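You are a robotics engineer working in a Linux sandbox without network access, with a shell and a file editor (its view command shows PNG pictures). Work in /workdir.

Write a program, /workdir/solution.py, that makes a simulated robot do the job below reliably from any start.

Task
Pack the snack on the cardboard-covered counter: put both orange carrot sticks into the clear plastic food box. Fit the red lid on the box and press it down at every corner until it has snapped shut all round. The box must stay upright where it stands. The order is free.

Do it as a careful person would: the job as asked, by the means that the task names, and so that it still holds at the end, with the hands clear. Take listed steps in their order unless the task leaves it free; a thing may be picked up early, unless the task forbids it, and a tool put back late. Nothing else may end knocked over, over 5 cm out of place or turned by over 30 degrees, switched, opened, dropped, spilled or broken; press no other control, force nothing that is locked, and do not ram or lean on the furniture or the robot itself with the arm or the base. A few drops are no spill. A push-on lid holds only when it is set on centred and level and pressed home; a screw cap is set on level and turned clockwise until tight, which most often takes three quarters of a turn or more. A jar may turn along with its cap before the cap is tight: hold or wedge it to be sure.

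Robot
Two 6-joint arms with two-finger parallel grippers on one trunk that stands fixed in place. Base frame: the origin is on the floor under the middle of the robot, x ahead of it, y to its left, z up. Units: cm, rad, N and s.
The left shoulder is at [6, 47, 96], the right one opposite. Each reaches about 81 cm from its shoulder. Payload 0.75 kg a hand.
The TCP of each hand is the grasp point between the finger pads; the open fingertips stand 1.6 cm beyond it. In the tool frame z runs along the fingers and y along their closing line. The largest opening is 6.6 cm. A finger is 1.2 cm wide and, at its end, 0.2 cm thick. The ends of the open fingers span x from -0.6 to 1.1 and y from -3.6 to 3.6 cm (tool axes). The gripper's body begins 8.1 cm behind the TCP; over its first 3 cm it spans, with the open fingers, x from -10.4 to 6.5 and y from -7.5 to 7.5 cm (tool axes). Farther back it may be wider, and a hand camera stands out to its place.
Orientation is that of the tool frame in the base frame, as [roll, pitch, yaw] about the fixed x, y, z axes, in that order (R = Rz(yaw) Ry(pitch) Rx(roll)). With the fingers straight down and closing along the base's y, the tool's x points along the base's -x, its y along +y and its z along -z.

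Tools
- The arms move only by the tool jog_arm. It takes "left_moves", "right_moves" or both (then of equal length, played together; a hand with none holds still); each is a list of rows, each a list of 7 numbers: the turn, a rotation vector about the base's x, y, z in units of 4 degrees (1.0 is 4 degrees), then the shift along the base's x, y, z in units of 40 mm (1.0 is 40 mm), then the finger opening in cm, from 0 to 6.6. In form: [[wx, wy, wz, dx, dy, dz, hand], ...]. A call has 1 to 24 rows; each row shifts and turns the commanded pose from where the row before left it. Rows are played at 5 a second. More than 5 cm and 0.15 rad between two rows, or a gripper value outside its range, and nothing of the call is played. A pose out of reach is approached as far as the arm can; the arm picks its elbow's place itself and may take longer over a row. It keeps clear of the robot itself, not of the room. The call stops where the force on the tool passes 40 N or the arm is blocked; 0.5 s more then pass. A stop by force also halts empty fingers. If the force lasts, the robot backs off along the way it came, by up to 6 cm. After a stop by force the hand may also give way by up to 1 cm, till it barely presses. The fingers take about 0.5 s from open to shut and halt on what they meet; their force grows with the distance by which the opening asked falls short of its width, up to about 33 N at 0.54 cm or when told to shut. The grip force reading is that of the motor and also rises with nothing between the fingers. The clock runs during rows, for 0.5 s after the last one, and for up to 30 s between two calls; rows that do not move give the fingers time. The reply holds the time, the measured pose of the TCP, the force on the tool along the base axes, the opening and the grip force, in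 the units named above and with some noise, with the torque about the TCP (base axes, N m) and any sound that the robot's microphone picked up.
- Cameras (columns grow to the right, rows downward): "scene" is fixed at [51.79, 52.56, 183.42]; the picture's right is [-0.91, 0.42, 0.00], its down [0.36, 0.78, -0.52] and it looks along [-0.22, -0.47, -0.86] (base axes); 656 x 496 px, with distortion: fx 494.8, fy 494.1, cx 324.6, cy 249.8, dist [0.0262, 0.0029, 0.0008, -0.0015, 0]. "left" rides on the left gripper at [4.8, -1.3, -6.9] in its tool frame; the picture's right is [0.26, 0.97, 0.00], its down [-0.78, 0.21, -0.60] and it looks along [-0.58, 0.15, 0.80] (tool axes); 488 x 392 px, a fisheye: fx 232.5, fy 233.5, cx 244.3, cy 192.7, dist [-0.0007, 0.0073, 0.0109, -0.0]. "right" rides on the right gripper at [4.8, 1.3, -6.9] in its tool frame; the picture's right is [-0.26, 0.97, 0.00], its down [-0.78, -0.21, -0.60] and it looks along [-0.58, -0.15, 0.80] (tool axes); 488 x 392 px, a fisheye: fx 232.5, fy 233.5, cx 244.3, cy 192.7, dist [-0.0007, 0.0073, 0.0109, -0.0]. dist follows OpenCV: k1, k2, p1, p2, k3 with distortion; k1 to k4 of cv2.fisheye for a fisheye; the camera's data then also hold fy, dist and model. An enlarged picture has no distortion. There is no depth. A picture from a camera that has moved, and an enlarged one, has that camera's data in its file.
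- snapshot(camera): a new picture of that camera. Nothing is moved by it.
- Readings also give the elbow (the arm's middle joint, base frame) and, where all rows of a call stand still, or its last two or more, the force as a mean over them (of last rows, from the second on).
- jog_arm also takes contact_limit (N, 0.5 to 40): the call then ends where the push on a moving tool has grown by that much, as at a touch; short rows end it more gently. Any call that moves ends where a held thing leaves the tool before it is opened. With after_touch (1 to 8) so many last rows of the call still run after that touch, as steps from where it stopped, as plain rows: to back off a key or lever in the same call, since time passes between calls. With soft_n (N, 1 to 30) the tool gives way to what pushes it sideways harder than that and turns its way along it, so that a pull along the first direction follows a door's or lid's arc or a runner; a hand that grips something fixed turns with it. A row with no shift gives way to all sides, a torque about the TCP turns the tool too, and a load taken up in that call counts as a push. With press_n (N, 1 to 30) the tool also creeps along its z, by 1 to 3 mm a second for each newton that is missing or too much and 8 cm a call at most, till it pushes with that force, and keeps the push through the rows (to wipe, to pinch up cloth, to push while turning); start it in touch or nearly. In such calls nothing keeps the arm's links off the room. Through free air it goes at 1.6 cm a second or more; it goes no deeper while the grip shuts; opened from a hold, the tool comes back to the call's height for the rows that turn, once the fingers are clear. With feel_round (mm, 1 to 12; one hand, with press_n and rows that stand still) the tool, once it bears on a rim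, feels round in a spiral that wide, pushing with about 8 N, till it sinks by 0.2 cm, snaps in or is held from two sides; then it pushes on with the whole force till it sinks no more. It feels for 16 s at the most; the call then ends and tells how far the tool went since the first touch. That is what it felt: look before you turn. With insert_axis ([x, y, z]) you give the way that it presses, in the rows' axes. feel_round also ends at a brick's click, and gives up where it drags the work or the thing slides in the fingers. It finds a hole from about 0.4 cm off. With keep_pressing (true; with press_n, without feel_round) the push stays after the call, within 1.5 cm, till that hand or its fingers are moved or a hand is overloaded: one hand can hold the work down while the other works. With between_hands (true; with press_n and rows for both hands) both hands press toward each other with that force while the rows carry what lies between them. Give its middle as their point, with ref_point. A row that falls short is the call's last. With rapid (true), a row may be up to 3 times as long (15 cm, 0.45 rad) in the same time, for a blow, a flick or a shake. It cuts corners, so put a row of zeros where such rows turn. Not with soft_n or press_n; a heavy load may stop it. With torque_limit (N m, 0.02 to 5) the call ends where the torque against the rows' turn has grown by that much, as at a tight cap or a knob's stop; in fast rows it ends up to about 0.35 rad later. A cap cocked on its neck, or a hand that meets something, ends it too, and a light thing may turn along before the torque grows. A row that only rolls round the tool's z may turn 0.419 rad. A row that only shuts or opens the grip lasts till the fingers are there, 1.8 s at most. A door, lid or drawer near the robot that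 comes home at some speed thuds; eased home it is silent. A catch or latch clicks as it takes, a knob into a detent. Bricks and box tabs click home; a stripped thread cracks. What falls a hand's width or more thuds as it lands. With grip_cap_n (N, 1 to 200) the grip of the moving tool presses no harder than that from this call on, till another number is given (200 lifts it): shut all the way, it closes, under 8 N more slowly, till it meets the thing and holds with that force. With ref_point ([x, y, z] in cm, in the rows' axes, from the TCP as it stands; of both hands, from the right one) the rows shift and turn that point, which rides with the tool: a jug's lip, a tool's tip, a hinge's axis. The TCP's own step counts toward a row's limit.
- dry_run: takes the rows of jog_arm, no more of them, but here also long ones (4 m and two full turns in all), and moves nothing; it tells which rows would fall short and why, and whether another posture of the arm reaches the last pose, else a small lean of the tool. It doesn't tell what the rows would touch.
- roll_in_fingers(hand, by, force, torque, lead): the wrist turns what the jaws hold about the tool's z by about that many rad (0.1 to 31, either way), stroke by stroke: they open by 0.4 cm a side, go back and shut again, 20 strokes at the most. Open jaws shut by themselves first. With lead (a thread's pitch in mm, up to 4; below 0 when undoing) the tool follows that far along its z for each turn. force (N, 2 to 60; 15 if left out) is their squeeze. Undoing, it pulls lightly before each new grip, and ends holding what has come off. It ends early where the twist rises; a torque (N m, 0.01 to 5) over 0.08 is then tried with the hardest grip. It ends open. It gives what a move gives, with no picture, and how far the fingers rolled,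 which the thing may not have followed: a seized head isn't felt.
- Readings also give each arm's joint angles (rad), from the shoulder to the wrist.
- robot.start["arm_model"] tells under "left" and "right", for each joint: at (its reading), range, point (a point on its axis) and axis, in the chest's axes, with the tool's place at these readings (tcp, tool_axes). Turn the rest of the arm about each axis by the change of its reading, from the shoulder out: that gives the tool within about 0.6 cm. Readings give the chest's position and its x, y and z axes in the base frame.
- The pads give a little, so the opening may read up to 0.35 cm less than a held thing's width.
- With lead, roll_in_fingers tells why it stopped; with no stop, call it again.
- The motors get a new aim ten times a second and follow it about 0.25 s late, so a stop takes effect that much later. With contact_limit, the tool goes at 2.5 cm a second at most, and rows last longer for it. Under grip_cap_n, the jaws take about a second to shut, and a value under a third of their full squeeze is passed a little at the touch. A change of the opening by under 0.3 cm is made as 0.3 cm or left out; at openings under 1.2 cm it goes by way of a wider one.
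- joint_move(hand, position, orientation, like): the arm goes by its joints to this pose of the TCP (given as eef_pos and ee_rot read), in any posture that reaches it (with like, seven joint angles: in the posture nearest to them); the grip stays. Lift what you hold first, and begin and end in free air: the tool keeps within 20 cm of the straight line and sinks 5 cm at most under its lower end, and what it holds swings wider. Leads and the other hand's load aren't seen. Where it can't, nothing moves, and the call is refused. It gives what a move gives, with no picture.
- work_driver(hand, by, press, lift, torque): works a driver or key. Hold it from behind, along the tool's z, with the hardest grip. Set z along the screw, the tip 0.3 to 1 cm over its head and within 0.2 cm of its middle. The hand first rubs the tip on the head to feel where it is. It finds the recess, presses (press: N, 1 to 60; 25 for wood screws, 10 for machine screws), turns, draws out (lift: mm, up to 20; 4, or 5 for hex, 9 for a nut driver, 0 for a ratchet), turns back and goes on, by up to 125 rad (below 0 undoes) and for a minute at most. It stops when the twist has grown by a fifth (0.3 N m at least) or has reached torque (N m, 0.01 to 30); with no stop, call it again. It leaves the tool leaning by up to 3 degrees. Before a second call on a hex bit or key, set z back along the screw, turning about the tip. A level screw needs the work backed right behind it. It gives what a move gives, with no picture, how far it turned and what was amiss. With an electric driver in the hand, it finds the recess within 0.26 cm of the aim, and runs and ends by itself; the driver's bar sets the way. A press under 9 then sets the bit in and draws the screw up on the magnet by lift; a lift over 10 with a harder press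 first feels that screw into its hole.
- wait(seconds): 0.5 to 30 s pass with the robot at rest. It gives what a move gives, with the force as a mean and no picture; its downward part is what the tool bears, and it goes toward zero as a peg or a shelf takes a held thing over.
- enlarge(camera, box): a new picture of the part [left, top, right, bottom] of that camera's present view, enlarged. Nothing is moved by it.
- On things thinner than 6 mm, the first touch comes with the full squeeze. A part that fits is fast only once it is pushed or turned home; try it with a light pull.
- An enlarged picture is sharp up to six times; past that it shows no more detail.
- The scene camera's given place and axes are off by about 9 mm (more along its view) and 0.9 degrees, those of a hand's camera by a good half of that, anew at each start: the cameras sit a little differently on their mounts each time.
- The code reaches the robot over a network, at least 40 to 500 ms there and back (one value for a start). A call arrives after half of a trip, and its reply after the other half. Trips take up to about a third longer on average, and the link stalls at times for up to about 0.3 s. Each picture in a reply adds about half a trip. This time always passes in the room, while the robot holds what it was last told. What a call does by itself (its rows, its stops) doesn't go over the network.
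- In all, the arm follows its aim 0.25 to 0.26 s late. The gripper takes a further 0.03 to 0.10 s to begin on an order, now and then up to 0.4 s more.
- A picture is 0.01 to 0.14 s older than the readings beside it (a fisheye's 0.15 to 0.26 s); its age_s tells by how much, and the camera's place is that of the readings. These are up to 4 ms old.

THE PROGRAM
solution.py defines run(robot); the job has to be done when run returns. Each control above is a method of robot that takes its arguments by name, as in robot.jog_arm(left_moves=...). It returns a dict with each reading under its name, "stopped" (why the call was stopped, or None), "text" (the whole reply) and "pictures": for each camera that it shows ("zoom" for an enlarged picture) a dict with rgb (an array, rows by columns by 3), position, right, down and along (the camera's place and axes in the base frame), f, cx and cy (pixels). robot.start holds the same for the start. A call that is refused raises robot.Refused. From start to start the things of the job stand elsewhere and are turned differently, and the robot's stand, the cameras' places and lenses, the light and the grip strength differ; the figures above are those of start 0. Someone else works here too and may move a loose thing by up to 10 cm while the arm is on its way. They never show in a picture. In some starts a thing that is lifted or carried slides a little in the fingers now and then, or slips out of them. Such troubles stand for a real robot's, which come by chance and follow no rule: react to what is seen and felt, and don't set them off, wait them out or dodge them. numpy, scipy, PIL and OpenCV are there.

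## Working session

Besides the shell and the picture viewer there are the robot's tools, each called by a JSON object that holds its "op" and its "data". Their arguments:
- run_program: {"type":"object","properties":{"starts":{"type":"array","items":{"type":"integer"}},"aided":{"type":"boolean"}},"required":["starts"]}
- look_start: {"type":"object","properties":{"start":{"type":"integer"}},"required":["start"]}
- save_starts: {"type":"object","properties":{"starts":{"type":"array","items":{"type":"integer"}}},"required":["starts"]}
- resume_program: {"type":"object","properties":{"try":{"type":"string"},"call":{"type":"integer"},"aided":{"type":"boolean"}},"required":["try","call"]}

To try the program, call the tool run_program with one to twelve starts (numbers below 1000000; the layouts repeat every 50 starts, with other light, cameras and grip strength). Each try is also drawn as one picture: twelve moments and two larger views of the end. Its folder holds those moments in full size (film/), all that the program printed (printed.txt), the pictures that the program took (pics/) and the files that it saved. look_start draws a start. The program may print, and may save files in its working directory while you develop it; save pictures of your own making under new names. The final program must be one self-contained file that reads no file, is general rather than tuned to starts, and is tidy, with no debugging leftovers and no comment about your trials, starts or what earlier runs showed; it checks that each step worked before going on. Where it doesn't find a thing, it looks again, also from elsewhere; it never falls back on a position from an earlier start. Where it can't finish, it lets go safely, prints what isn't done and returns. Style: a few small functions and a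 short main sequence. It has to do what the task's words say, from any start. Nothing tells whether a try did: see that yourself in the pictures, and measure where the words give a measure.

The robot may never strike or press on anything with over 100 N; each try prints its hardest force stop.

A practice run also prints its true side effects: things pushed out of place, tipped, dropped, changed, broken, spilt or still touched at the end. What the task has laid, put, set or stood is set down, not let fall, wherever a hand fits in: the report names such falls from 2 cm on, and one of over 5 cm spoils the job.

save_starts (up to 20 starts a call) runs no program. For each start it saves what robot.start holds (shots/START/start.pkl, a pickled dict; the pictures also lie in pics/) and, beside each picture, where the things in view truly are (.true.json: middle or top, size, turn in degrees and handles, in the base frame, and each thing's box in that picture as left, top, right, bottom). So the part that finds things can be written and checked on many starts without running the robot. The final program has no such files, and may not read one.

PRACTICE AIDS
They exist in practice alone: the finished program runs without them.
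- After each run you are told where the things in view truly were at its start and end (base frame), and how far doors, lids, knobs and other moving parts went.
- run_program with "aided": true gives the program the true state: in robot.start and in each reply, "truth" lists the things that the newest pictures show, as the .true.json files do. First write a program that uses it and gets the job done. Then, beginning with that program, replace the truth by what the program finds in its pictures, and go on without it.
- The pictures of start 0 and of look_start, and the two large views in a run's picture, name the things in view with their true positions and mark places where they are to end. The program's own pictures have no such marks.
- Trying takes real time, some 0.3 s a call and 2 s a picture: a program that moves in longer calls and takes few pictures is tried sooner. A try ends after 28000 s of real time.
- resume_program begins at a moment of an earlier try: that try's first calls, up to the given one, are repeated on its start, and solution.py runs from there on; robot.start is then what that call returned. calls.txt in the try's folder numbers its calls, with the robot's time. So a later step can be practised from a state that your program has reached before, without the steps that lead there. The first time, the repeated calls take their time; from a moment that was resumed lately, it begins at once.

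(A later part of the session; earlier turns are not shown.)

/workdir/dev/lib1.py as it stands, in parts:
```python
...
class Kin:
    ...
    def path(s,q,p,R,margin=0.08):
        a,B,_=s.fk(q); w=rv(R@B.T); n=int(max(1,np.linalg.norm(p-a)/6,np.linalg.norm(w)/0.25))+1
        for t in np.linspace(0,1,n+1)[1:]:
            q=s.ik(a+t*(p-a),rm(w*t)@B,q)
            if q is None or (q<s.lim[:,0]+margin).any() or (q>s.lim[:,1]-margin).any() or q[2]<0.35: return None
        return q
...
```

View /workdir/v/ends.png

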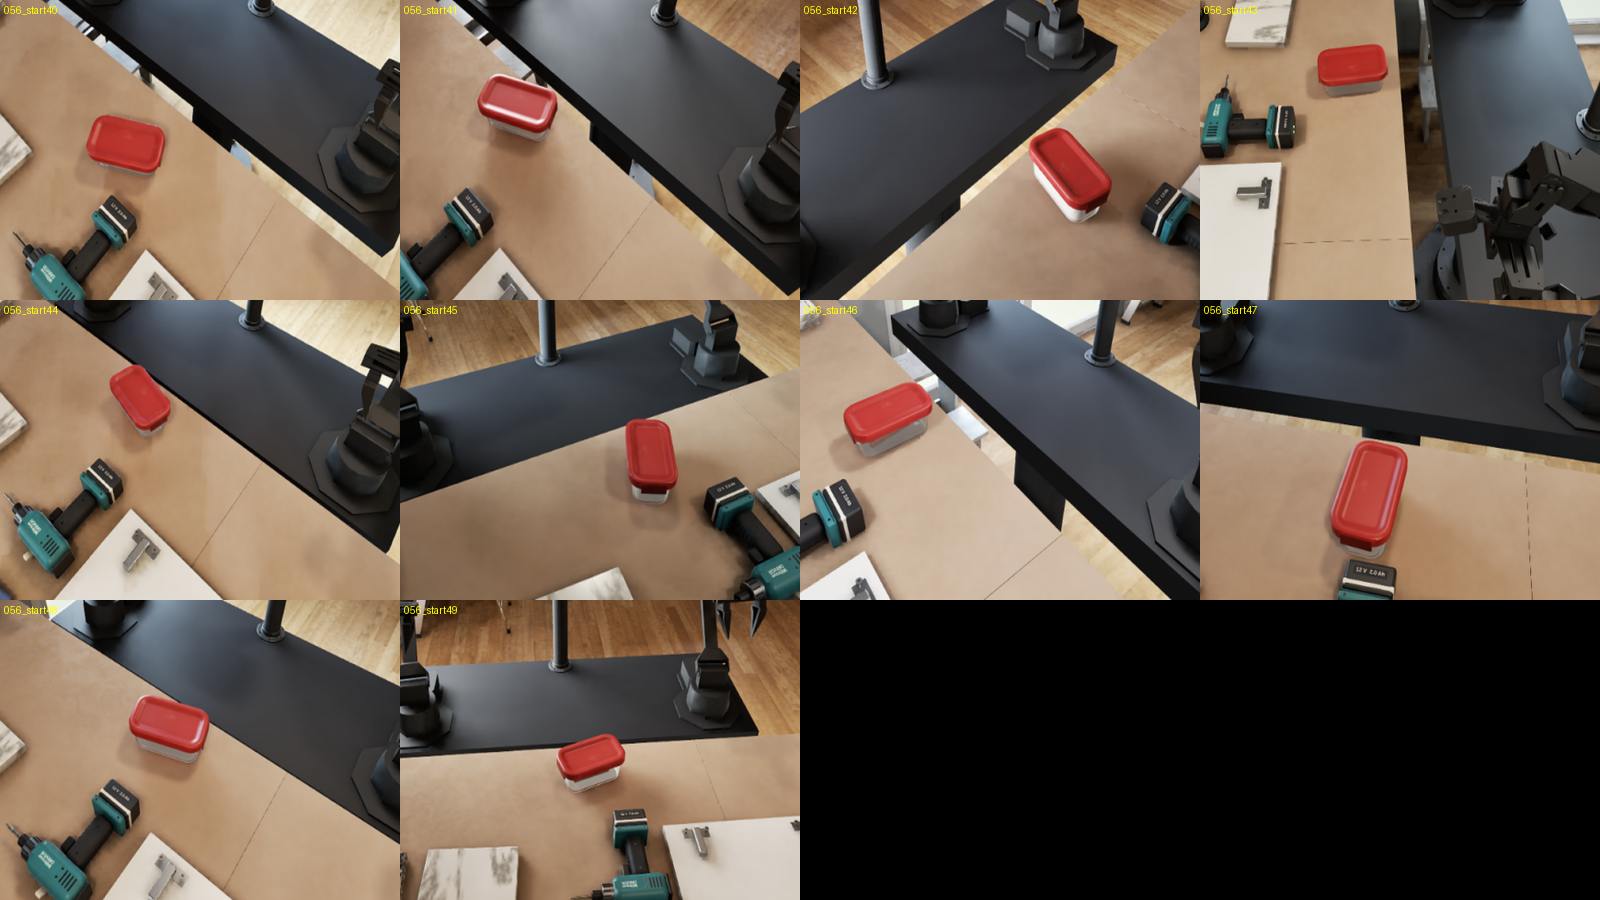

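View /workdir/runs/056_start49/film.png

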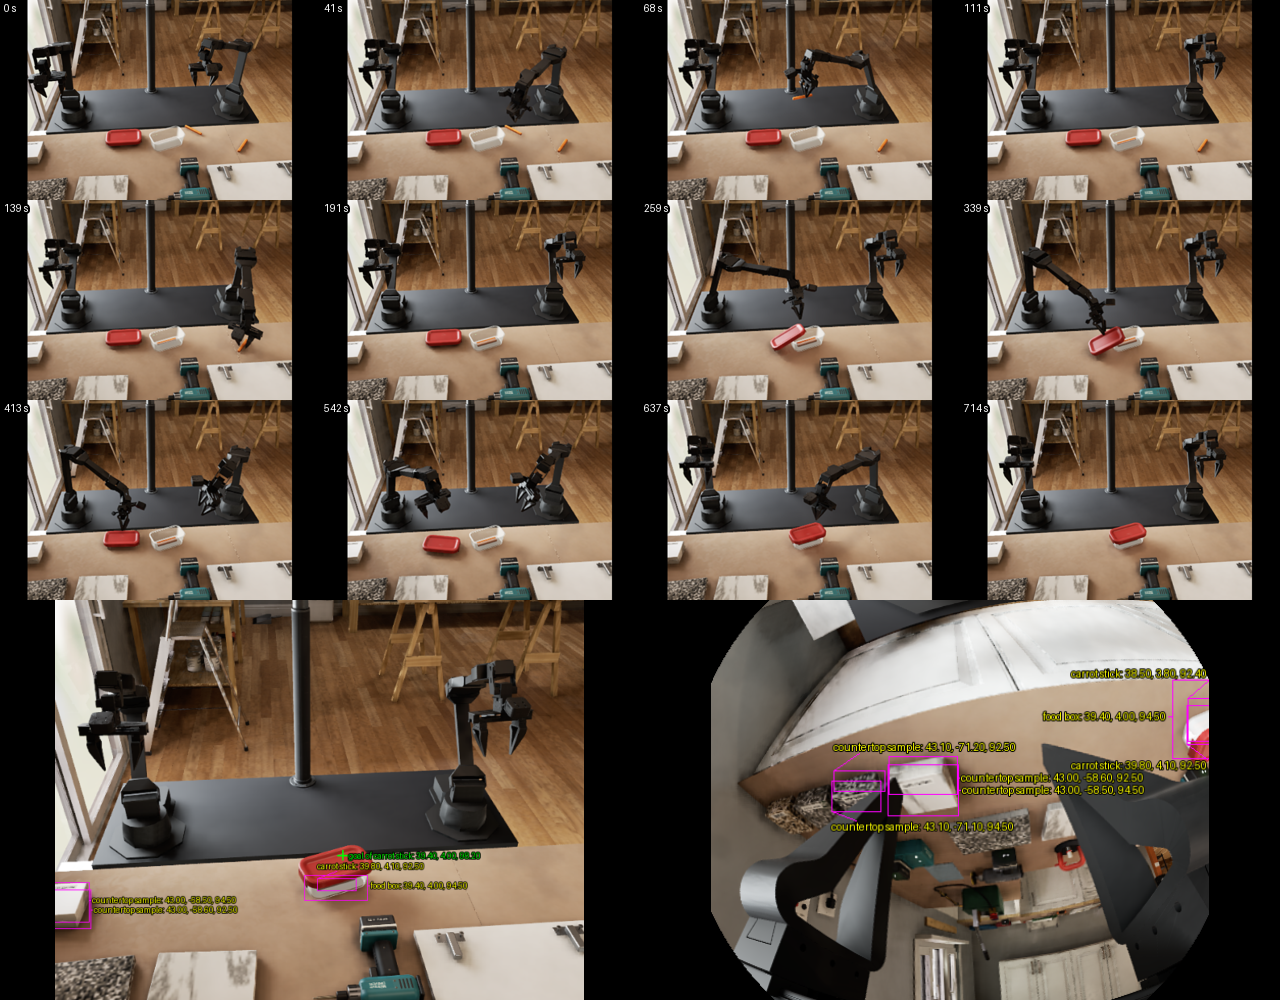

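View /workdir/runs/056_start46/film.png

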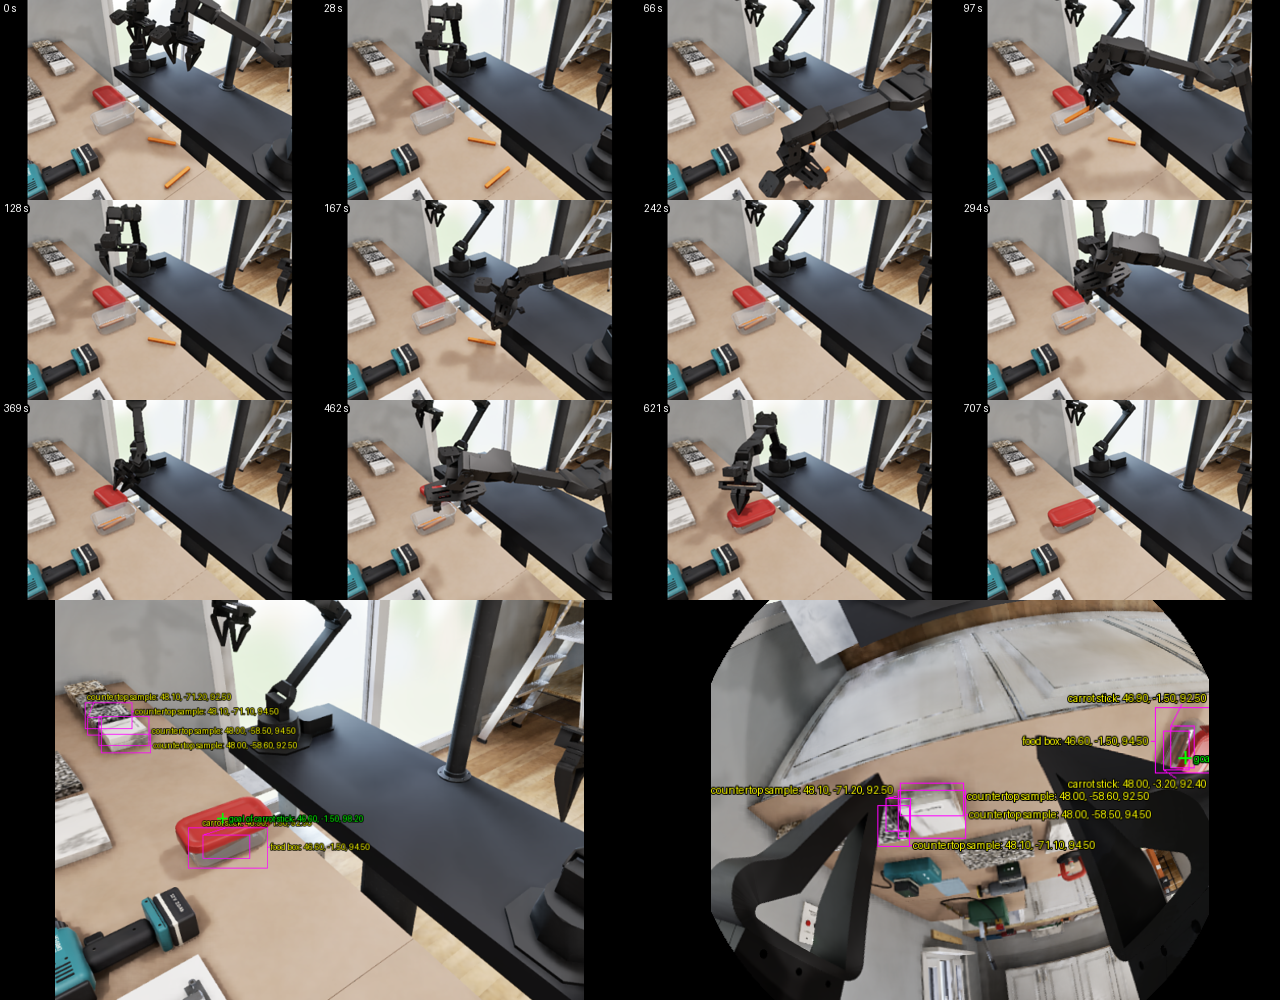

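```bash
cd /workdir && ls runs/056_start49/pics | grep png | tr '\n' ' '; python3 - <<'E'
from PIL import Image, ImageDraw
import glob,os
f=[x for x in sorted(glob.glob('/workdir/runs/056_start49/pics/*_scene.png')) if int(os.path.basename(x)[:3])>100]
M=Image.new('RGB',(1500,800))
for i,x in enumerate(f[:6]):
    im=Image.open(x).convert('RGB').crop((130,250,430,450)).resize((500,333),Image.LANCZOS); ImageDraw.Draw(im).text((4,4),os.path.basename(x),fill=(255,255,0)); M.paste(im,(500*(i%3),400*(i//3)))
M.save('/workdir/v/a.png')
E
```

```text
000_left.png 000_right.png 000_scene.png 003_scene.png 007_left.png 010_left.png 012_scene.png 016_left.png 021_left.png 026_left.png 041_left.png 044_left.png 050_left.png 061_left.png 064_left.png 066_scene.png 069_left.png 076_left.png 080_left.png 094_left.png 097_left.png 102_left.png 113_left.png 116_left.png 118_scene.png 121_right.png 125_right.png 128_left.png 131_left.png 132_zoom.png 136_right.png 139_right.png 143_right.png 154_scene.png 157_right.png 162_right.png 165_right.png 168_right.png 181_scene.png 184_right.png 188_right.png 193_right.png 196_right.png 199_right.png 220_scene.png 223_right.png 226_right.png 230_left.png 232_left.png 233_zoom.png 237_right.png 240_right.png 244_right.png 256_scene.png 259_right.png 262_right.png 268_right.png 272_right.png 275_right.png 296_scene.png 299_right.png 302_right.png 305_left.png 308_left.png 309_zoom.png 313_right.png 316_right.png 319_right.png 328_zoom.png 334_zoom.png 339_zoom.png 342_zoom.png 345_zoom.png 348_zoom.png 351_zoom.png 353_zoom.png 356_zoom.png 362_left.png 366_left.png 382_left.png 393_left.png 406_left.png 418_left.png 428_left.png 
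```

View /workdir/v/a.png

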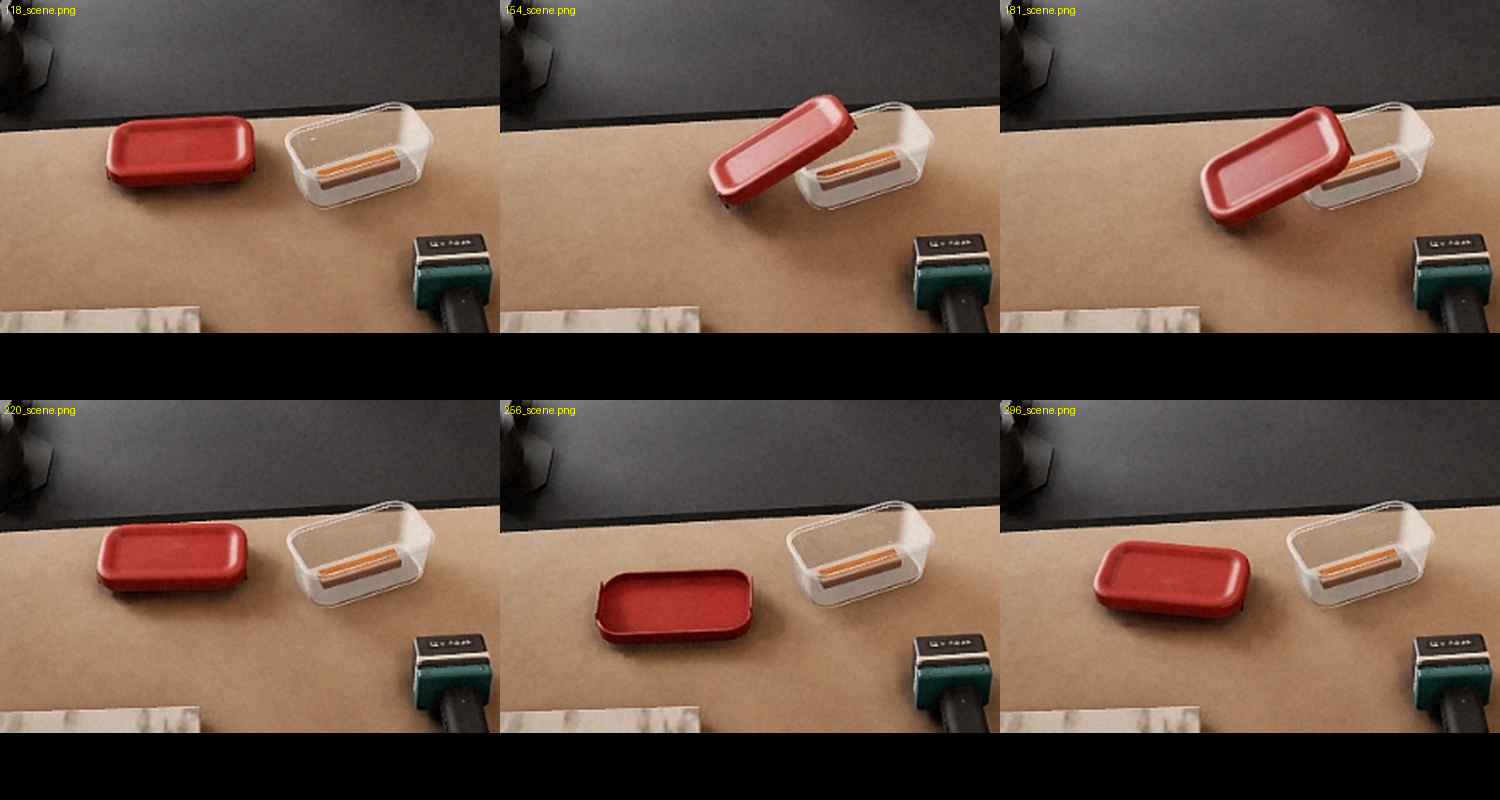

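{"op": "run_program", "data": {"starts": [402,404,406,407,408,410,411,412,417,420,425,426], "aided": false}}

```text
start 402: the program ran to its end; ended at 486 s after 298 calls; force stops 0; side effects: none; picture: runs/057_start402/film.png
truly, at the start (base frame, cm): carrot stick middle [47.3, 23.0, 92.0], turned -162.0 degrees; food box middle [47.1, -8.4, 94.5], turned 79.0 degrees; carrot stick middle [32.9, 23.6, 92.0], turned 142.0 degrees; lid middle [36.0, -27.0, 93.3], turned -90.0 degrees; battery pack middle [56.9, 1.0, 94.1], turned -90.0 degrees; outer right hinge screw middle [59.7, 13.6, 94.6], slid to 0.0 (shut 0.0, open 1.2); inner right hinge screw middle [59.7, 18.4, 94.6], slid to 0.0 (shut 0.0, open 1.2); right door hinge middle [61.8, 16.0, 93.8], slid to -0.0 (shut 0.0, open 0.8)
truly, at the end (base frame, cm): carrot stick middle [44.9, -8.4, 92.5], turned -104.0 degrees; food box middle [44.4, -8.0, 94.5], turned 78.0 degrees; carrot stick middle [44.8, -8.3, 93.6], turned -104.0 degrees; countertop sample middle [43.0, -68.5, 94.5], turned -90.0 degrees; countertop sample middle [43.0, -68.6, 92.5], turned -92.0 degrees
truly, parts that move: outer right hinge screw slides from 0 (shut) to 12 (open) mm: 0 at the start, 0 to 0 on the way, 0 at the end; inner right hinge screw slides from 0 (shut) to 12 (open) mm: 0 at the start, 0 to 0 on the way, 0 at the end; right door hinge slides from 0 (shut) to 8 (open) mm: -0 at the start, -0 to -0 on the way, -0 at the end; cordless driver trigger slides from 0 (shut) to 8 (open) mm: -0 at the start, -0 to -0 on the way, -0 at the end; driver bit turns from 0 (shut) to 360 (open) degrees: -0 at the start, -0 to -0 on the way, -0 at the end; driver direction switch turns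 from 0 (shut) to 50 (open) degrees: 0 at the start, 0 to 0 on the way, 0 at the end; inner left hinge screw slides from 0 (shut) to 12 (open) mm: 0 at the start, 0 to 0 on the way, 0 at the end; left door hinge slides from 0 (shut) to 8 (open) mm: -0 at the start, -0 to -0 on the way, -0 at the end
Done: both carrot sticks are in the box, and the lid has snapped shut.

start 404: the program ran to its end; ended at 340 s after 223 calls; force stops 0; side effects: none; picture: runs/057_start404/film.png
truly, at the start (base frame, cm): carrot stick middle [53.6, 32.0, 92.0], turned 76.0 degrees; food box middle [41.0, 0.3, 94.5], turned 151.0 degrees; carrot stick middle [34.8, 20.3, 92.0], turned -178.0 degrees; lid middle [36.0, -22.0, 93.3], turned -90.0 degrees; outer right hinge screw middle [59.7, 18.6, 94.6], slid to 0.0 (shut 0.0, open 1.2); battery pack middle [56.9, 6.0, 94.1], turned -90.0 degrees; inner right hinge screw middle [59.7, 23.4, 94.6], slid to 0.0 (shut 0.0, open 1.2); right door hinge middle [61.8, 21.0, 93.8], slid to -0.0 (shut 0.0, open 0.8)
truly, at the end (base frame, cm): carrot stick middle [41.5, -0.5, 93.5], turned 149.0 degrees; food box middle [41.4, -0.8, 94.5], turned 149.0 degrees; carrot stick middle [40.9, -0.4, 92.4], turned 147.0 degrees; countertop sample middle [43.0, -63.5, 94.5], turned -90.0 degrees; countertop sample middle [42.9, -63.6, 92.5], turned -93.0 degrees; countertop sample middle [43.1, -76.1, 94.5], turned -90.0 degrees; countertop sample middle [43.0, -76.2, 92.5], turned -87.0 degrees
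truly, parts that move: outer right hinge screw slides from 0 (shut) to 12 (open) mm: 0 at the start, 0 to 0 on the way, 0 at the end; inner right hinge screw slides from 0 (shut) to 12 (open) mm: 0 at the start, 0 to 0 on the way, 0 at the end; right door hinge slides from 0 (shut) to 8 (open) mm: -0 at the start, -0 to -0 on the way, -0 at the end; cordless driver trigger slides from 0 (shut) to 8 (open) mm: -0 at the start, -0 to -0 on the way, -0 at the end; driver bit turns from 0 (shut) to 360 (open) degrees: -0 at the start, -0 to -0 on the way, -0 at the end; inner left hinge screw slides from 0 (shut) to 12 (open) mm: 0 at the start, 0 to 0 on the way, 0 at the end; outer left hinge screw slides from 0 (shut) to 12 (open) mm: 0 at the start, 0 to 0 on the way, 0 at the end; left door hinge slides from 0 (shut) to 8 (open) mm: -0 at the start, -0 to -0 on the way, -0 at the end
Done: both carrot sticks are in the box, and the lid has snapped shut.

start 406: the program ran to its end; ended at 353 s after 214 calls; force stops 0; side effects: none; picture: runs/057_start406/film.png
truly, at the start (base frame, cm): carrot stick middle [27.0, 29.1, 92.0], turned 86.0 degrees; food box middle [41.2, 7.4, 94.5], turned 105.0 degrees; carrot stick middle [31.9, 39.5, 92.0], turned 66.0 degrees; countertop sample middle [38.0, -58.5, 94.5], turned -90.0 degrees; countertop sample middle [38.0, -58.6, 92.5], turned -92.0 degrees; countertop sample middle [38.1, -71.1, 94.5], turned -90.0 degrees; outer right hinge screw middle [54.7, 23.6, 94.6], slid to 0.0 (shut 0.0, open 1.2); battery pack middle [51.9, 11.0, 94.1], turned -90.0 degrees; inner right hinge screw middle [54.7, 28.4, 94.6], slid to 0.0 (shut 0.0, open 1.2); countertop sample middle [38.1, -71.2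, 92.5], turned -87.0 degrees; right door hinge middle [56.8, 26.0, 93.8], slid to -0.0 (shut 0.0, open 0.8); lid middle [31.0, -17.0, 93.3], turned -90.0 degrees; quartz offcut middle [62.0, -49.0, 92.5], turned -87.0 degrees; countertop sample middle [38.1, -83.3, 94.5], turned -92.0 degrees; cordless driver trigger middle [63.1, 8.2, 94.1], slid to -0.0 (shut 0.0, open 0.8); cordless driver middle [62.2, 9.3, 94.1], turned -90.0 degrees
truly, at the end (base frame, cm): carrot stick middle [40.6, 7.1, 93.5], turned 104.0 degrees; food box middle [40.5, 7.2, 94.5], turned 105.0 degrees; carrot stick middle [40.6, 7.0, 92.4], turned -76.0 degrees; countertop sample middle [38.0, -58.5, 94.5], turned -90.0 degrees; countertop sample middle [38.0, -58.6, 92.5], turned -92.0 degrees; countertop sample middle [38.1, -71.1, 94.5], turned -90.0 degrees; countertop sample middle [38.1, -71.2, 92.5], turned -87.0 degrees; left door hinge middle [56.8, 52.0, 93.8], slid to -0.0 (shut 0.0, open 0.8); inner right hinge screw middle [54.7, 28.4, 94.6], slid to 0.0 (shut 0.0, open 1.2)
truly, parts that move: outer right hinge screw slides from 0 (shut) to 12 (open) mm: 0 at the start, 0 to 0 on the way, 0 at the end; inner right hinge screw slides from 0 (shut) to 12 (open) mm: 0 at the start, 0 to 0 on the way, 0 at the end; right door hinge slides from 0 (shut) to 8 (open) mm: -0 at the start, -0 to -0 on the way, -0 at the end; cordless driver trigger slides from 0 (shut) to 8 (open) mm: -0 at the start, -0 to -0 on the way, -0 at the end; driver bit turns from 0 (shut) to 360 (open) degrees: -0 at the start, -0 to -0 on the way, -0 at the end; driver direction switch turns from 0 (shut) to 50 (open) degrees: 0 at the start, 0 to 0 on the way, 0 at the end; left door hinge slides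 from 0 (shut) to 8 (open) mm: -0 at the start, -0 to -0 on the way, -0 at the end; inner left hinge screw slides from 0 (shut) to 12 (open) mm: 0 at the start, 0 to 0 on the way, 0 at the end
Done: both carrot sticks are in the box, and the lid has snapped shut.

start 407: the program ran to its end; ended at 372 s after 229 calls; force stops 0; side effects: none; picture: runs/057_start407/film.png
truly, at the start (base frame, cm): carrot stick middle [32.0, 21.3, 92.0], turned 82.0 degrees; food box middle [37.6, -0.3, 94.5], turned 92.0 degrees; carrot stick middle [37.9, 15.6, 92.0], turned 123.0 degrees; lid middle [36.0, -22.0, 93.3], turned -90.0 degrees; battery pack middle [56.9, 6.0, 94.1], turned -90.0 degrees; outer right hinge screw middle [59.7, 18.6, 94.6], slid to 0.0 (shut 0.0, open 1.2); inner right hinge screw middle [59.7, 23.4, 94.6], slid to 0.0 (shut 0.0, open 1.2); right door hinge middle [61.8, 21.0, 93.8], slid to -0.0 (shut 0.0, open 0.8)
truly, at the end (base frame, cm): carrot stick middle [36.7, 0.5, 92.4], turned 91.0 degrees; food box middle [36.6, 0.1, 94.5], turned 92.0 degrees; carrot stick middle [36.6, 0.0, 93.5], turned 90.0 degrees; countertop sample middle [43.0, -63.5, 94.5], turned -90.0 degrees; countertop sample middle [42.9, -63.6, 92.5], turned -93.0 degrees; countertop sample middle [43.1, -76.1, 94.5], turned -90.0 degrees; countertop sample middle [43.0, -76.2, 92.5], turned -87.0 degrees
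truly, parts that move: outer right hinge screw slides from 0 (shut) to 12 (open) mm: 0 at the start, 0 to 0 on the way, 0 at the end; inner right hinge screw slides from 0 (shut) to 12 (open) mm: 0 at the start, 0 to 0 on the way, 0 at the end; right door hinge slides from 0 (shut) to 8 (open) mm: -0 at the start, -0 to -0 on the way, -0 at the end; cordless driver trigger slides from 0 (shut) to 8 (open) mm: -0 at the start, -0 to -0 on the way, -0 at the end; driver bit turns from 0 (shut) to 360 (open) degrees: -0 at the start, -0 to -0 on the way, -0 at the end; inner left hinge screw slides from 0 (shut) to 12 (open) mm: 0 at the start, 0 to 0 on the way, 0 at the end; outer left hinge screw slides from 0 (shut) to 12 (open) mm: 0 at the start, 0 to 0 on the way, 0 at the end; left door hinge slides from 0 (shut) to 8 (open) mm: -0 at the start, -0 to -0 on the way, -0 at the end
Done: both carrot sticks are in the box, and the lid has snapped shut.

start 408: the program ran to its end; ended at 347 s after 221 calls; force stops 0; side effects: none; picture: runs/057_start408/film.png
truly, at the start (base frame, cm): carrot stick middle [43.1, 30.5, 92.0], turned -96.0 degrees; food box middle [37.7, 1.9, 94.5], turned -136.0 degrees; carrot stick middle [26.9, 31.1, 92.0], turned 132.0 degrees; countertop sample middle [38.0, -58.5, 94.5], turned -90.0 degrees; countertop sample middle [38.0, -58.6, 92.5], turned -92.0 degrees; countertop sample middle [38.1, -71.1, 94.5], turned -90.0 degrees; battery pack middle [51.9, 11.0, 94.1], turned -90.0 degrees; outer right hinge screw middle [54.7, 23.6, 94.6], slid to 0.0 (shut 0.0, open 1.2); countertop sample middle [38.1, -71.2, 92.5], turned -87.0 degrees; inner right hinge screw middle [54.7, 28.4, 94.6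], slid to 0.0 (shut 0.0, open 1.2); right door hinge middle [56.8, 26.0, 93.8], slid to -0.0 (shut 0.0, open 0.8); lid middle [31.0, -17.0, 93.3], turned -90.0 degrees; quartz offcut middle [62.0, -49.0, 92.5], turned -87.0 degrees; countertop sample middle [38.1, -83.3, 94.5], turned -92.0 degrees; cordless driver trigger middle [63.1, 8.2, 94.1], slid to -0.0 (shut 0.0, open 0.8); cordless driver middle [62.2, 9.3, 94.1], turned -90.0 degrees
truly, at the end (base frame, cm): carrot stick middle [39.0, 1.3, 92.4], turned 45.0 degrees; food box middle [38.7, 1.3, 94.5], turned -134.0 degrees; countertop sample middle [38.0, -58.5, 94.5], turned -90.0 degrees; countertop sample middle [38.0, -58.6, 92.5], turned -92.0 degrees; countertop sample middle [38.1, -71.1, 94.5], turned -90.0 degrees; countertop sample middle [38.1, -71.2, 92.5], turned -87.0 degrees; inner left hinge screw middle [54.7, 49.6, 94.6], slid to 0.0 (shut 0.0, open 1.2); outer left hinge screw middle [54.7, 54.4, 94.6], slid to 0.0 (shut 0.0, open 1.2); left door hinge middle [56.8, 52.0, 93.8], slid to -0.0 (shut 0.0, open 0.8); inner right hinge screw middle [54.7, 28.4, 94.6], slid to 0.0 (shut 0.0, open 1.2)
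truly, parts that move: outer right hinge screw slides from 0 (shut) to 12 (open) mm: 0 at the start, 0 to 0 on the way, 0 at the end; inner right hinge screw slides from 0 (shut) to 12 (open) mm: 0 at the start, 0 to 0 on the way, 0 at the end; right door hinge slides from 0 (shut) to 8 (open) mm: -0 at the start, -0 to -0 on the way, -0 at the end; cordless driver trigger slides from 0 (shut) to 8 (open) mm: -0 at the start, -0 to -0 on the way, -0 at the end; inner left hinge screw slides from 0 (shut) to 12 (open) mm: 0 at the start, 0 to 0 on the way, 0 at the end; outer left hinge screw slides from 0 (shut) to 12 (open) mm: 0 at the start, 0 to 0 on the way, 0 at the end; left door hinge slides from 0 (shut) to 8 (open) mm: -0 at the start, -0 to -0 on the way, -0 at the end; driver bit turns from 0 (shut) to 360 (open) degrees: -0 at the start, -0 to -0 on the way, -0 at the end
Done: both carrot sticks are in the box, and the lid has snapped shut.

start 410: the program ran to its end; ended at 415 s after 218 calls; force stops 0; side effects: none; picture: runs/057_start410/film.png
truly, at the start (base frame, cm): carrot stick middle [50.4, 14.7, 92.0], turned -33.0 degrees; food box middle [40.8, -3.8, 94.5], turned -88.0 degrees; carrot stick middle [32.7, 19.2, 92.0], turned -138.0 degrees; lid middle [36.0, -27.0, 93.3], turned -90.0 degrees; battery pack middle [56.9, 1.0, 94.1], turned -90.0 degrees; marked template strip middle [60.0, 73.0, 91.6], turned -91.0 degrees; outer left hinge screw middle [59.7, 44.4, 94.6], slid to 0.0 (shut 0.0, open 1.2)
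truly, at the end (base frame, cm): carrot stick middle [40.0, -4.0, 92.4], turned -89.0 degrees; food box middle [40.1, -3.4, 94.5], turned -88.0 degrees; carrot stick middle [41.6, -3.3, 92.5], turned 88.0 degrees; countertop sample middle [43.0, -68.5, 94.5], turned -90.0 degrees; countertop sample middle [42.9, -68.6, 92.5], turned -93.0 degrees
truly, parts that move: outer left hinge screw slides from 0 (shut) to 12 (open) mm: 0 at the start, 0 to 0 on the way, 0 at the end; outer right hinge screw slides from 0 (shut) to 12 (open) mm: 0 at the start, 0 to 0 on the way, 0 at the end; cordless driver trigger slides from 0 (shut) to 8 (open) mm: -0 at the start, -0 to -0 on the way, -0 at the end; inner right hinge screw slides from 0 (shut) to 12 (open) mm: 0 at the start, 0 to 0 on the way, 0 at the end; right door hinge slides from 0 (shut) to 8 (open) mm: -0 at the start, -0 to -0 on the way, -0 at the end; driver bit turns from 0 (shut) to 360 (open) degrees: -0 at the start, -0 to -0 on the way, -0 at the end; driver direction switch turns from 0 (shut) to 50 (open) degrees: 0 at the start, 0 to 0 on the way, 0 at the end; inner left hinge screw slides from 0 (shut) to 12 (open) mm: 0 at the start, 0 to 0 on the way, 0 at the end
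Done: both carrot sticks are in the box, and the lid has snapped shut.

start 411: the program ran to its end; ended at 345 s after 227 calls; force stops 0; side effects: none; picture: runs/057_start411/film.png
truly, at the start (base frame, cm): carrot stick middle [44.3, 31.7, 92.0], turned 17.0 degrees; food box middle [40.2, -0.8, 94.5], turned 89.0 degrees; carrot stick middle [43.8, 24.2, 92.0], turned 40.0 degrees; countertop sample middle [43.0, -63.5, 94.5], turned -90.0 degrees; countertop sample middle [43.0, -63.6, 92.5], turned -92.0 degrees; lid middle [36.0, -22.0, 93.3], turned -90.0 degrees; battery pack middle [56.9, 6.0, 94.1], turned -90.0 degrees; countertop sample middle [43.1, -76.1, 94.5], turned -90.0 degrees; countertop sample middle [43.1, -76.2, 92.5], turned -87.0 degrees; outer right hinge screw middle [59.7, 18.6, 94.6], slid to 0.0 (shut 0.0, open 1.2); inner right hinge screw middle [59.7, 23.4, 94.6], slid to 0.0 (shut 0.0, open 1.2); right door hinge middle [61.8, 21.0, 93.8], slid to -0.0 (shut 0.0, open 0.8); quartz offcut middle [67.0, -54.0, 92.5], turned -87.0 degrees
truly, at the end (base frame, cm): carrot stick middle [39.1, 0.1, 93.5], turned -95.0 degrees; food box middle [39.1, -0.1, 94.5], turned 88.0 degrees; carrot stick middle [39.0, -0.6, 92.4], turned -92.0 degrees; countertop sample middle [43.0, -63.5, 94.5], turned -90.0 degrees; countertop sample middle [43.0, -63.6, 92.5], turned -92.0 degrees; countertop sample middle [43.1, -76.1, 94.5], turned -90.0 degrees; countertop sample middle [43.1, -76.2, 92.5], turned -87.0 degrees
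truly, parts that move: outer right hinge screw slides from 0 (shut) to 12 (open) mm: 0 at the start, 0 to 0 on the way, 0 at the end; inner right hinge screw slides from 0 (shut) to 12 (open) mm: 0 at the start, 0 to 0 on the way, 0 at the end; right door hinge slides from 0 (shut) to 8 (open) mm: -0 at the start, -0 to -0 on the way, -0 at the end; cordless driver trigger slides from 0 (shut) to 8 (open) mm: -0 at the start, -0 to -0 on the way, -0 at the end; driver bit turns from 0 (shut) to 360 (open) degrees: -0 at the start, -0 to -0 on the way, -0 at the end; driver direction switch turns from 0 (shut) to 50 (open) degrees: 0 at the start, 0 to 0 on the way, 0 at the end; left door hinge slides from 0 (shut) to 8 (open) mm: -0 at the start, -0 to -0 on the way, -0 at the end; outer left hinge screw slides from 0 (shut) to 12 (open) mm: 0 at the start, 0 to 0 on the way, 0 at the end
Done: both carrot sticks are in the box, and the lid has snapped shut.

start 412: the program ran to its end; ended at 329 s after 218 calls; force stops 0; side effects: none; picture: runs/057_start412/film.png
truly, at the start (base frame, cm): carrot stick middle [28.5, 23.4, 92.0], turned 20.0 degrees; food box middle [35.2, 5.0, 94.5], turned 26.0 degrees; carrot stick middle [43.0, 33.7, 92.0], turned 159.0 degrees; countertop sample middle [38.0, -58.5, 94.5], turned -90.0 degrees; countertop sample middle [38.0, -58.6, 92.5], turned -92.0 degrees; inner right hinge screw middle [54.7, 28.4, 94.6], slid to 0.0 (shut 0.0, open 1.2); outer right hinge screw middle [54.7, 23.6, 94.6], slid to 0.0 (shut 0.0, open 1.2); countertop sample middle [38.1, -71.1, 94.5], turned -90.0 degrees; countertop sample middle [38.1, -71.2, 92.5], turned -87.0 degrees; right door hinge middle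 [56.8, 26.0, 93.8], slid to -0.0 (shut 0.0, open 0.8); battery pack middle [51.9, 11.0, 94.1], turned -90.0 degrees; lid middle [31.0, -17.0, 93.3], turned -90.0 degrees; inner left hinge screw middle [54.7, 49.6, 94.6], slid to 0.0 (shut 0.0, open 1.2); quartz offcut middle [62.0, -49.0, 92.5], turned -87.0 degrees; left door hinge middle [56.8, 52.0, 93.8], slid to -0.0 (shut 0.0, open 0.8); hinged cabinet door middle [64.0, 39.0, 92.4], turned -90.0 degrees
truly, at the end (base frame, cm): carrot stick middle [36.3, 4.1, 93.5], turned 27.0 degrees; food box middle [36.4, 3.7, 94.5], turned 26.0 degrees; carrot stick middle [36.2, 4.1, 92.4], turned -153.0 degrees; countertop sample middle [38.0, -58.5, 94.5], turned -90.0 degrees; countertop sample middle [38.0, -58.6, 92.5], turned -92.0 degrees; countertop sample middle [38.1, -71.1, 94.5], turned -90.0 degrees; countertop sample middle [38.1, -71.2, 92.5], turned -87.0 degrees; inner left hinge screw middle [54.7, 49.6, 94.6], slid to 0.0 (shut 0.0, open 1.2); left door hinge middle [56.8, 52.0, 93.8], slid to -0.0 (shut 0.0, open 0.8); inner right hinge screw middle [54.7, 28.4, 94.6], slid to 0.0 (shut 0.0, open 1.2)
truly, parts that move: inner right hinge screw slides from 0 (shut) to 12 (open) mm: 0 at the start, 0 to 0 on the way, 0 at the end; outer right hinge screw slides from 0 (shut) to 12 (open) mm: 0 at the start, 0 to 0 on the way, 0 at the end; right door hinge slides from 0 (shut) to 8 (open) mm: -0 at the start, -0 to -0 on the way, -0 at the end; inner left hinge screw slides from 0 (shut) to 12 (open) mm: 0 at the start, 0 to 0 on the way, 0 at the end; left door hinge slides from 0 (shut) to 8 (open) mm: -0 at the start, -0 to -0 on the way, -0 at the end; cordless driver trigger slides from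 0 (shut) to 8 (open) mm: -0 at the start, -0 to -0 on the way, -0 at the end; driver bit turns from 0 (shut) to 360 (open) degrees: -0 at the start, -0 to -0 on the way, -0 at the end; outer left hinge screw slides from 0 (shut) to 12 (open) mm: 0 at the start, 0 to 0 on the way, 0 at the end
Done: both carrot sticks are in the box, and the lid has snapped shut.

start 417: the program ran to its end; ended at 379 s after 213 calls; force stops 0; side effects: none; picture: runs/057_start417/film.png
truly, at the start (base frame, cm): carrot stick middle [42.3, 24.1, 92.0], turned -54.0 degrees; food box middle [41.6, 6.5, 94.5], turned 96.0 degrees; carrot stick middle [30.2, 16.5, 92.0], turned -93.0 degrees; countertop sample middle [38.0, -58.5, 94.5], turned -90.0 degrees; countertop sample middle [38.0, -58.6, 92.5], turned -92.0 degrees; countertop sample middle [38.1, -71.1, 94.5], turned -90.0 degrees; battery pack middle [51.9, 11.0, 94.1], turned -90.0 degrees; outer right hinge screw middle [54.7, 23.6, 94.6], slid to 0.0 (shut 0.0, open 1.2); countertop sample middle [38.1, -71.2, 92.5], turned -87.0 degrees; inner right hinge screw middle [54.7, 28.4, 94.6], slid to 0.0 (shut 0.0, open 1.2); right door hinge middle [56.8, 26.0, 93.8], slid to -0.0 (shut 0.0, open 0.8); lid middle [31.0, -17.0, 93.3], turned -90.0 degrees; quartz offcut middle [62.0, -49.0, 92.5], turned -87.0 degrees; countertop sample middle [38.1, -83.3, 94.5], turned -92.0 degrees; cordless driver trigger middle [63.1, 8.2, 94.1], slid to -0.0 (shut 0.0, open 0.8); cordless driver middle [62.2, 9.3, 94.1], turned -90.0 degrees
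truly, at the end (base frame, cm): carrot stick middle [41.3, 6.9, 92.4], turned -85.0 degrees; food box middle [40.9, 7.0, 94.5], turned 96.0 degrees; carrot stick middle [41.1, 7.1, 93.5], turned -85.0 degrees; countertop sample middle [38.0, -58.5, 94.5], turned -90.0 degrees; countertop sample middle [38.0, -58.6, 92.5], turned -92.0 degrees; countertop sample middle [38.1, -71.1, 94.5], turned -90.0 degrees; countertop sample middle [38.1, -71.2, 92.5], turned -87.0 degrees
truly, parts that move: outer right hinge screw slides from 0 (shut) to 12 (open) mm: 0 at the start, 0 to 0 on the way, 0 at the end; inner right hinge screw slides from 0 (shut) to 12 (open) mm: 0 at the start, 0 to 0 on the way, 0 at the end; right door hinge slides from 0 (shut) to 8 (open) mm: -0 at the start, -0 to -0 on the way, -0 at the end; cordless driver trigger slides from 0 (shut) to 8 (open) mm: -0 at the start, -0 to -0 on the way, -0 at the end; driver bit turns from 0 (shut) to 360 (open) degrees: -0 at the start, -0 to -0 on the way, -0 at the end; inner left hinge screw slides from 0 (shut) to 12 (open) mm: 0 at the start, 0 to 0 on the way, 0 at the end; left door hinge slides from 0 (shut) to 8 (open) mm: -0 at the start, -0 to -0 on the way, -0 at the end; outer left hinge screw slides from 0 (shut) to 12 (open) mm: 0 at the start, 0 to 0 on the way, 0 at the end
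Done: both carrot sticks are in the box, and the lid has snapped shut.

start 420: the program ran to its end; ended at 556 s after 279 calls; force stops 0; side effects: none; picture: runs/057_start420/film.png
truly, at the start (base frame, cm): carrot stick middle [46.9, 25.9, 92.0], turned -146.0 degrees; food box middle [45.3, 4.3, 94.5], turned -123.0 degrees; carrot stick middle [37.6, 23.6, 92.0], turned -72.0 degrees; countertop sample middle [43.0, -63.5, 94.5], turned -90.0 degrees; countertop sample middle [43.0, -63.6, 92.5], turned -92.0 degrees; lid middle [36.0, -22.0, 93.3], turned -90.0 degrees; outer right hinge screw middle [59.7, 18.6, 94.6], slid to 0.0 (shut 0.0, open 1.2); inner right hinge screw middle [59.7, 23.4, 94.6], slid to 0.0 (shut 0.0, open 1.2); battery pack middle [56.9, 6.0, 94.1], turned -90.0 degrees; right door hinge middle [61.8, 21.0, 93.8], slid to -0.0 (shut 0.0, open 0.8); countertop sample middle [43.1, -76.1, 94.5], turned -90.0 degrees; countertop sample middle [43.1, -76.2, 92.5], turned -87.0 degrees; inner left hinge screw middle [59.7, 44.6, 94.6], slid to 0.0 (shut 0.0, open 1.2); quartz offcut middle [67.0, -54.0, 92.5], turned -87.0 degrees
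truly, at the end (base frame, cm): carrot stick middle [47.4, 4.1, 92.4], turned 37.0 degrees; food box middle [45.9, 6.1, 94.5], turned -142.0 degrees; carrot stick middle [47.4, 4.3, 93.5], turned -144.0 degrees; countertop sample middle [43.0, -63.5, 94.5], turned -90.0 degrees; countertop sample middle [43.0, -63.6, 92.5], turned -92.0 degrees; countertop sample middle [43.1, -76.1, 94.5], turned -90.0 degrees; countertop sample middle [43.1, -76.2, 92.5], turned -87.0 degrees; inner left hinge screw middle [59.7, 44.6, 94.6], slid to 0.0 (shut 0.0, open 1.2)
truly, parts that move: outer right hinge screw slides from 0 (shut) to 12 (open) mm: 0 at the start, 0 to 0 on the way, 0 at the end; inner right hinge screw slides from 0 (shut) to 12 (open) mm: 0 at the start, 0 to 0 on the way, 0 at the end; right door hinge slides from 0 (shut) to 8 (open) mm: -0 at the start, -0 to -0 on the way, -0 at the end; inner left hinge screw slides from 0 (shut) to 12 (open) mm: 0 at the start, 0 to 0 on the way, 0 at the end; cordless driver trigger slides from 0 (shut) to 8 (open) mm: -0 at the start, -0 to -0 on the way, -0 at the end; driver bit turns from 0 (shut) to 360 (open) degrees: -0 at the start, -0 to -0 on the way, 0 at the end; left door hinge slides from 0 (shut) to 8 (open) mm: -0 at the start, -0 to -0 on the way, -0 at the end; outer left hinge screw slides from 0 (shut) to 12 (open) mm: 0 at the start, 0 to 0 on the way, 0 at the end
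A step has failed: the lid is not seen where it was.
Done: both carrot sticks are in the box, and the lid has snapped shut.

start 425: the program ran to its end; ended at 381 s after 248 calls; force stops 0; side effects: none; picture: runs/057_start425/film.png
truly, at the start (base frame, cm): carrot stick middle [52.1, 22.2, 92.0], turned -13.0 degrees; food box middle [43.1, 9.7, 94.5], turned -19.0 degrees; carrot stick middle [46.8, 28.6, 92.0], turned -152.0 degrees; countertop sample middle [48.0, -58.5, 94.5], turned -90.0 degrees; countertop sample middle [48.0, -58.6, 92.5], turned -92.0 degrees; countertop sample middle [48.1, -71.1, 94.5], turned -90.0 degrees; countertop sample middle [48.1, -71.2, 92.5], turned -87.0 degrees; lid middle [41.0, -17.0, 93.3], turned -90.0 degrees; inner right hinge screw middle [64.7, 28.4, 94.6], slid to 0.0 (shut 0.0, open 1.2); outer right hinge screw middle [64.7, 23.6, 94.6], slid to 0.0 (shut 0.0, open 1.2); battery pack middle [61.9, 11.0, 94.1], turned -90.0 degrees; right door hinge middle [66.8, 26.0, 93.8], slid to -0.0 (shut 0.0, open 0.8)
truly, at the end (base frame, cm): carrot stick middle [43.4, 8.5, 92.4], turned -18.0 degrees; food box middle [42.5, 8.3, 94.5], turned -19.0 degrees; carrot stick middle [42.9, 8.5, 93.5], turned 163.0 degrees; countertop sample middle [48.0, -58.5, 94.5], turned -90.0 degrees; countertop sample middle [48.0, -58.6, 92.5], turned -92.0 degrees; countertop sample middle [48.1, -71.1, 94.5], turned -90.0 degrees; countertop sample middle [48.1, -71.2, 92.5], turned -87.0 degrees
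truly, parts that move: inner right hinge screw slides from 0 (shut) to 12 (open) mm: 0 at the start, 0 to 0 on the way, 0 at the end; outer right hinge screw slides from 0 (shut) to 12 (open) mm: 0 at the start, 0 to 0 on the way, 0 at the end; right door hinge slides from 0 (shut) to 8 (open) mm: -0 at the start, -0 to -0 on the way, -0 at the end; cordless driver trigger slides from 0 (shut) to 8 (open) mm: -0 at the start, -0 to -0 on the way, -0 at the end; inner left hinge screw slides from 0 (shut) to 12 (open) mm: 0 at the start, 0 to 0 on the way, 0 at the end; left door hinge slides from 0 (shut) to 8 (open) mm: -0 at the start, -0 to -0 on the way, -0 at the end; driver bit turns from 0 (shut) to 360 (open) degrees: -0 at the start, -0 to -0 on the way, -0 at the end; outer left hinge screw slides from 0 (shut) to 12 (open) mm: 0 at the start, 0 to 0 on the way, 0 at the end
Done: both carrot sticks are in the box, and the lid has snapped shut.

start 426: the program ran to its end; ended at 974 s after 496 calls; force stops 0; side effects: none; picture: runs/057_start426/film.png
truly, at the start (base frame, cm): carrot stick middle [36.8, 14.4, 92.0], turned 46.0 degrees; food box middle [44.5, -3.7, 94.5], turned -177.0 degrees; carrot stick middle [39.1, 27.6, 92.0], turned -116.0 degrees; countertop sample middle [43.0, -63.5, 94.5], turned -90.0 degrees; countertop sample middle [43.0, -63.6, 92.5], turned -92.0 degrees; lid middle [36.0, -22.0, 93.3], turned -90.0 degrees; countertop sample middle [43.1, -76.1, 94.5], turned -90.0 degrees; battery pack middle [56.9, 6.0, 94.1], turned -90.0 degrees; countertop sample middle [43.1, -76.2, 92.5], turned -87.0 degrees; outer right hinge screw middle [59.7, 18.6, 94.6], slid to 0.0 (shut 0.0, open 1.2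); inner right hinge screw middle [59.7, 23.4, 94.6], slid to 0.0 (shut 0.0, open 1.2); right door hinge middle [61.8, 21.0, 93.8], slid to -0.0 (shut 0.0, open 0.8); quartz offcut middle [67.0, -54.0, 92.5], turned -87.0 degrees
truly, at the end (base frame, cm): carrot stick middle [47.0, -5.2, 92.4], turned -1.0 degrees; food box middle [45.8, -3.9, 94.5], turned -180.0 degrees; carrot stick middle [46.9, -5.3, 93.5], turned 179.0 degrees; countertop sample middle [43.0, -63.5, 94.5], turned -90.0 degrees; countertop sample middle [43.0, -63.6, 92.5], turned -92.0 degrees; countertop sample middle [43.1, -76.1, 94.5], turned -90.0 degrees; countertop sample middle [43.1, -76.2, 92.5], turned -87.0 degrees
truly, parts that move: outer right hinge screw slides from 0 (shut) to 12 (open) mm: 0 at the start, 0 to 0 on the way, 0 at the end; inner right hinge screw slides from 0 (shut) to 12 (open) mm: 0 at the start, 0 to 0 on the way, 0 at the end; right door hinge slides from 0 (shut) to 8 (open) mm: -0 at the start, -0 to -0 on the way, -0 at the end; cordless driver trigger slides from 0 (shut) to 8 (open) mm: -0 at the start, -0 to -0 on the way, -0 at the end; driver bit turns from 0 (shut) to 360 (open) degrees: -0 at the start, -0 to -0 on the way, -0 at the end; inner left hinge screw slides from 0 (shut) to 12 (open) mm: 0 at the start, 0 to 0 on the way, 0 at the end; left door hinge slides from 0 (shut) to 8 (open) mm: -0 at the start, -0 to -0 on the way, -0 at the end; outer left hinge screw slides from 0 (shut) to 12 (open) mm: 0 at the start, 0 to 0 on the way, 0 at the end
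A step has failed: the box is not seen where it was.
A step has failed: the box is not seen where it was.
A step has failed: the box is not seen where it was.
A step has failed: the box is not seen where it was.
A step has failed: the box is not seen where it was.
Done: both carrot sticks are in the box, and the lid has snapped shut.
```

```bash
cd /workdir && for r in 408 420 426; do echo $r; ls runs/057_start$r/pics | grep png | sed 's/.png//; s/left/l/; s/right/r/; s/scene/S/; s/zoom/Z/; s/_//' | tr '\n' ' '; echo; done; cat > dev/mont.py <<'E'
import sys,os
from PIL import Image, ImageDraw
cols,W=map(int,sys.argv[1].split('x')); H=int(W*.82); items=[]
N=dict(l='left',r='right',S='scene',Z='zoom')
for a in sys.argv[2:]:
    r,ps=a.split(':'); items+=[(r,p) for p in ps.split(',')]
M=Image.new('RGB',(W*cols,H*((len(items)+cols-1)//cols)))
for i,(r,p) in enumerate(items):
    im=Image.open(f'/workdir/runs/{r}/pics/{p[:-1]}_{N[p[-1]]}.png').convert('RGB'); s=min(W/im.width,H/im.height); im=im.resize((int(im.width*s),int(im.height*s)),Image.LANCZOS)
    ImageDraw.Draw(im).text((4,4),r+' '+p,fill=(255,255,0)); M.paste(im,(W*(i%cols),H*(i//cols)))
M.save('/workdir/v/a.png')
E
```

```text
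408
000l 000r 000S 003S 007r 010r 012S 016l 020l 025l 030l 044l 047l 055l 067l 070l 072S 075l 080l 084l 099l 101l 107l 114l 117l 119S 122r 126r 129l 132l 133Z 138r 142r 146r 156Z 161Z 166Z 172Z 175Z 178Z 181Z 183Z 187Z 191l 195l 209l 219l 231l 244l 253l 
420
000l 000r 000S 003S 007l 010l 012S 016l 021l 026l 041l 045l 051l 064l 067l 069S 072l 077l 082l 094l 096l 102l 113l 115l 118S 121r 125r 128l 131l 132Z 136r 140r 143r 153Z 159Z 164Z 169Z 173Z 176Z 179Z 181Z 185Z 190l 195l 208l 219l 236l 241l 244l 248l 262l 267l 282l 297l 307l 319l 
426
000l 000r 000S 003S 007r 010r 012S 016l 020l 029l 032l 048l 051l 057l 078r 081r 086l 090l 095l 098l 112l 115l 120l 141r 144r 148l 152l 156l 160l 171l 173l 179l 198r 200r 205l 208l 213l 216l 227l 229l 234l 250r 252r 256l 260l 265l 269l 282l 284l 289l 301r 304r 306S 309l 312l 319l 323l 335l 338l 343l 360r 362r 366l 369l 374l 378l 391l 394l 399l 410r 413r 415S 418r 421l 423l 424Z 430r 433r 436r 447Z 452Z 458Z 462Z 465Z 468Z 471Z 473Z 476Z 482r 491Z 496r 501r 513r 526r 537r 548r 
```

```bash
cd /workdir && python3 dev/mont.py 4x400 057_start408:117l,133Z 057_start420:185Z,190l,195l,208l,219l,236l,241l,244l,248l,262l
```

```text
(no output)
```

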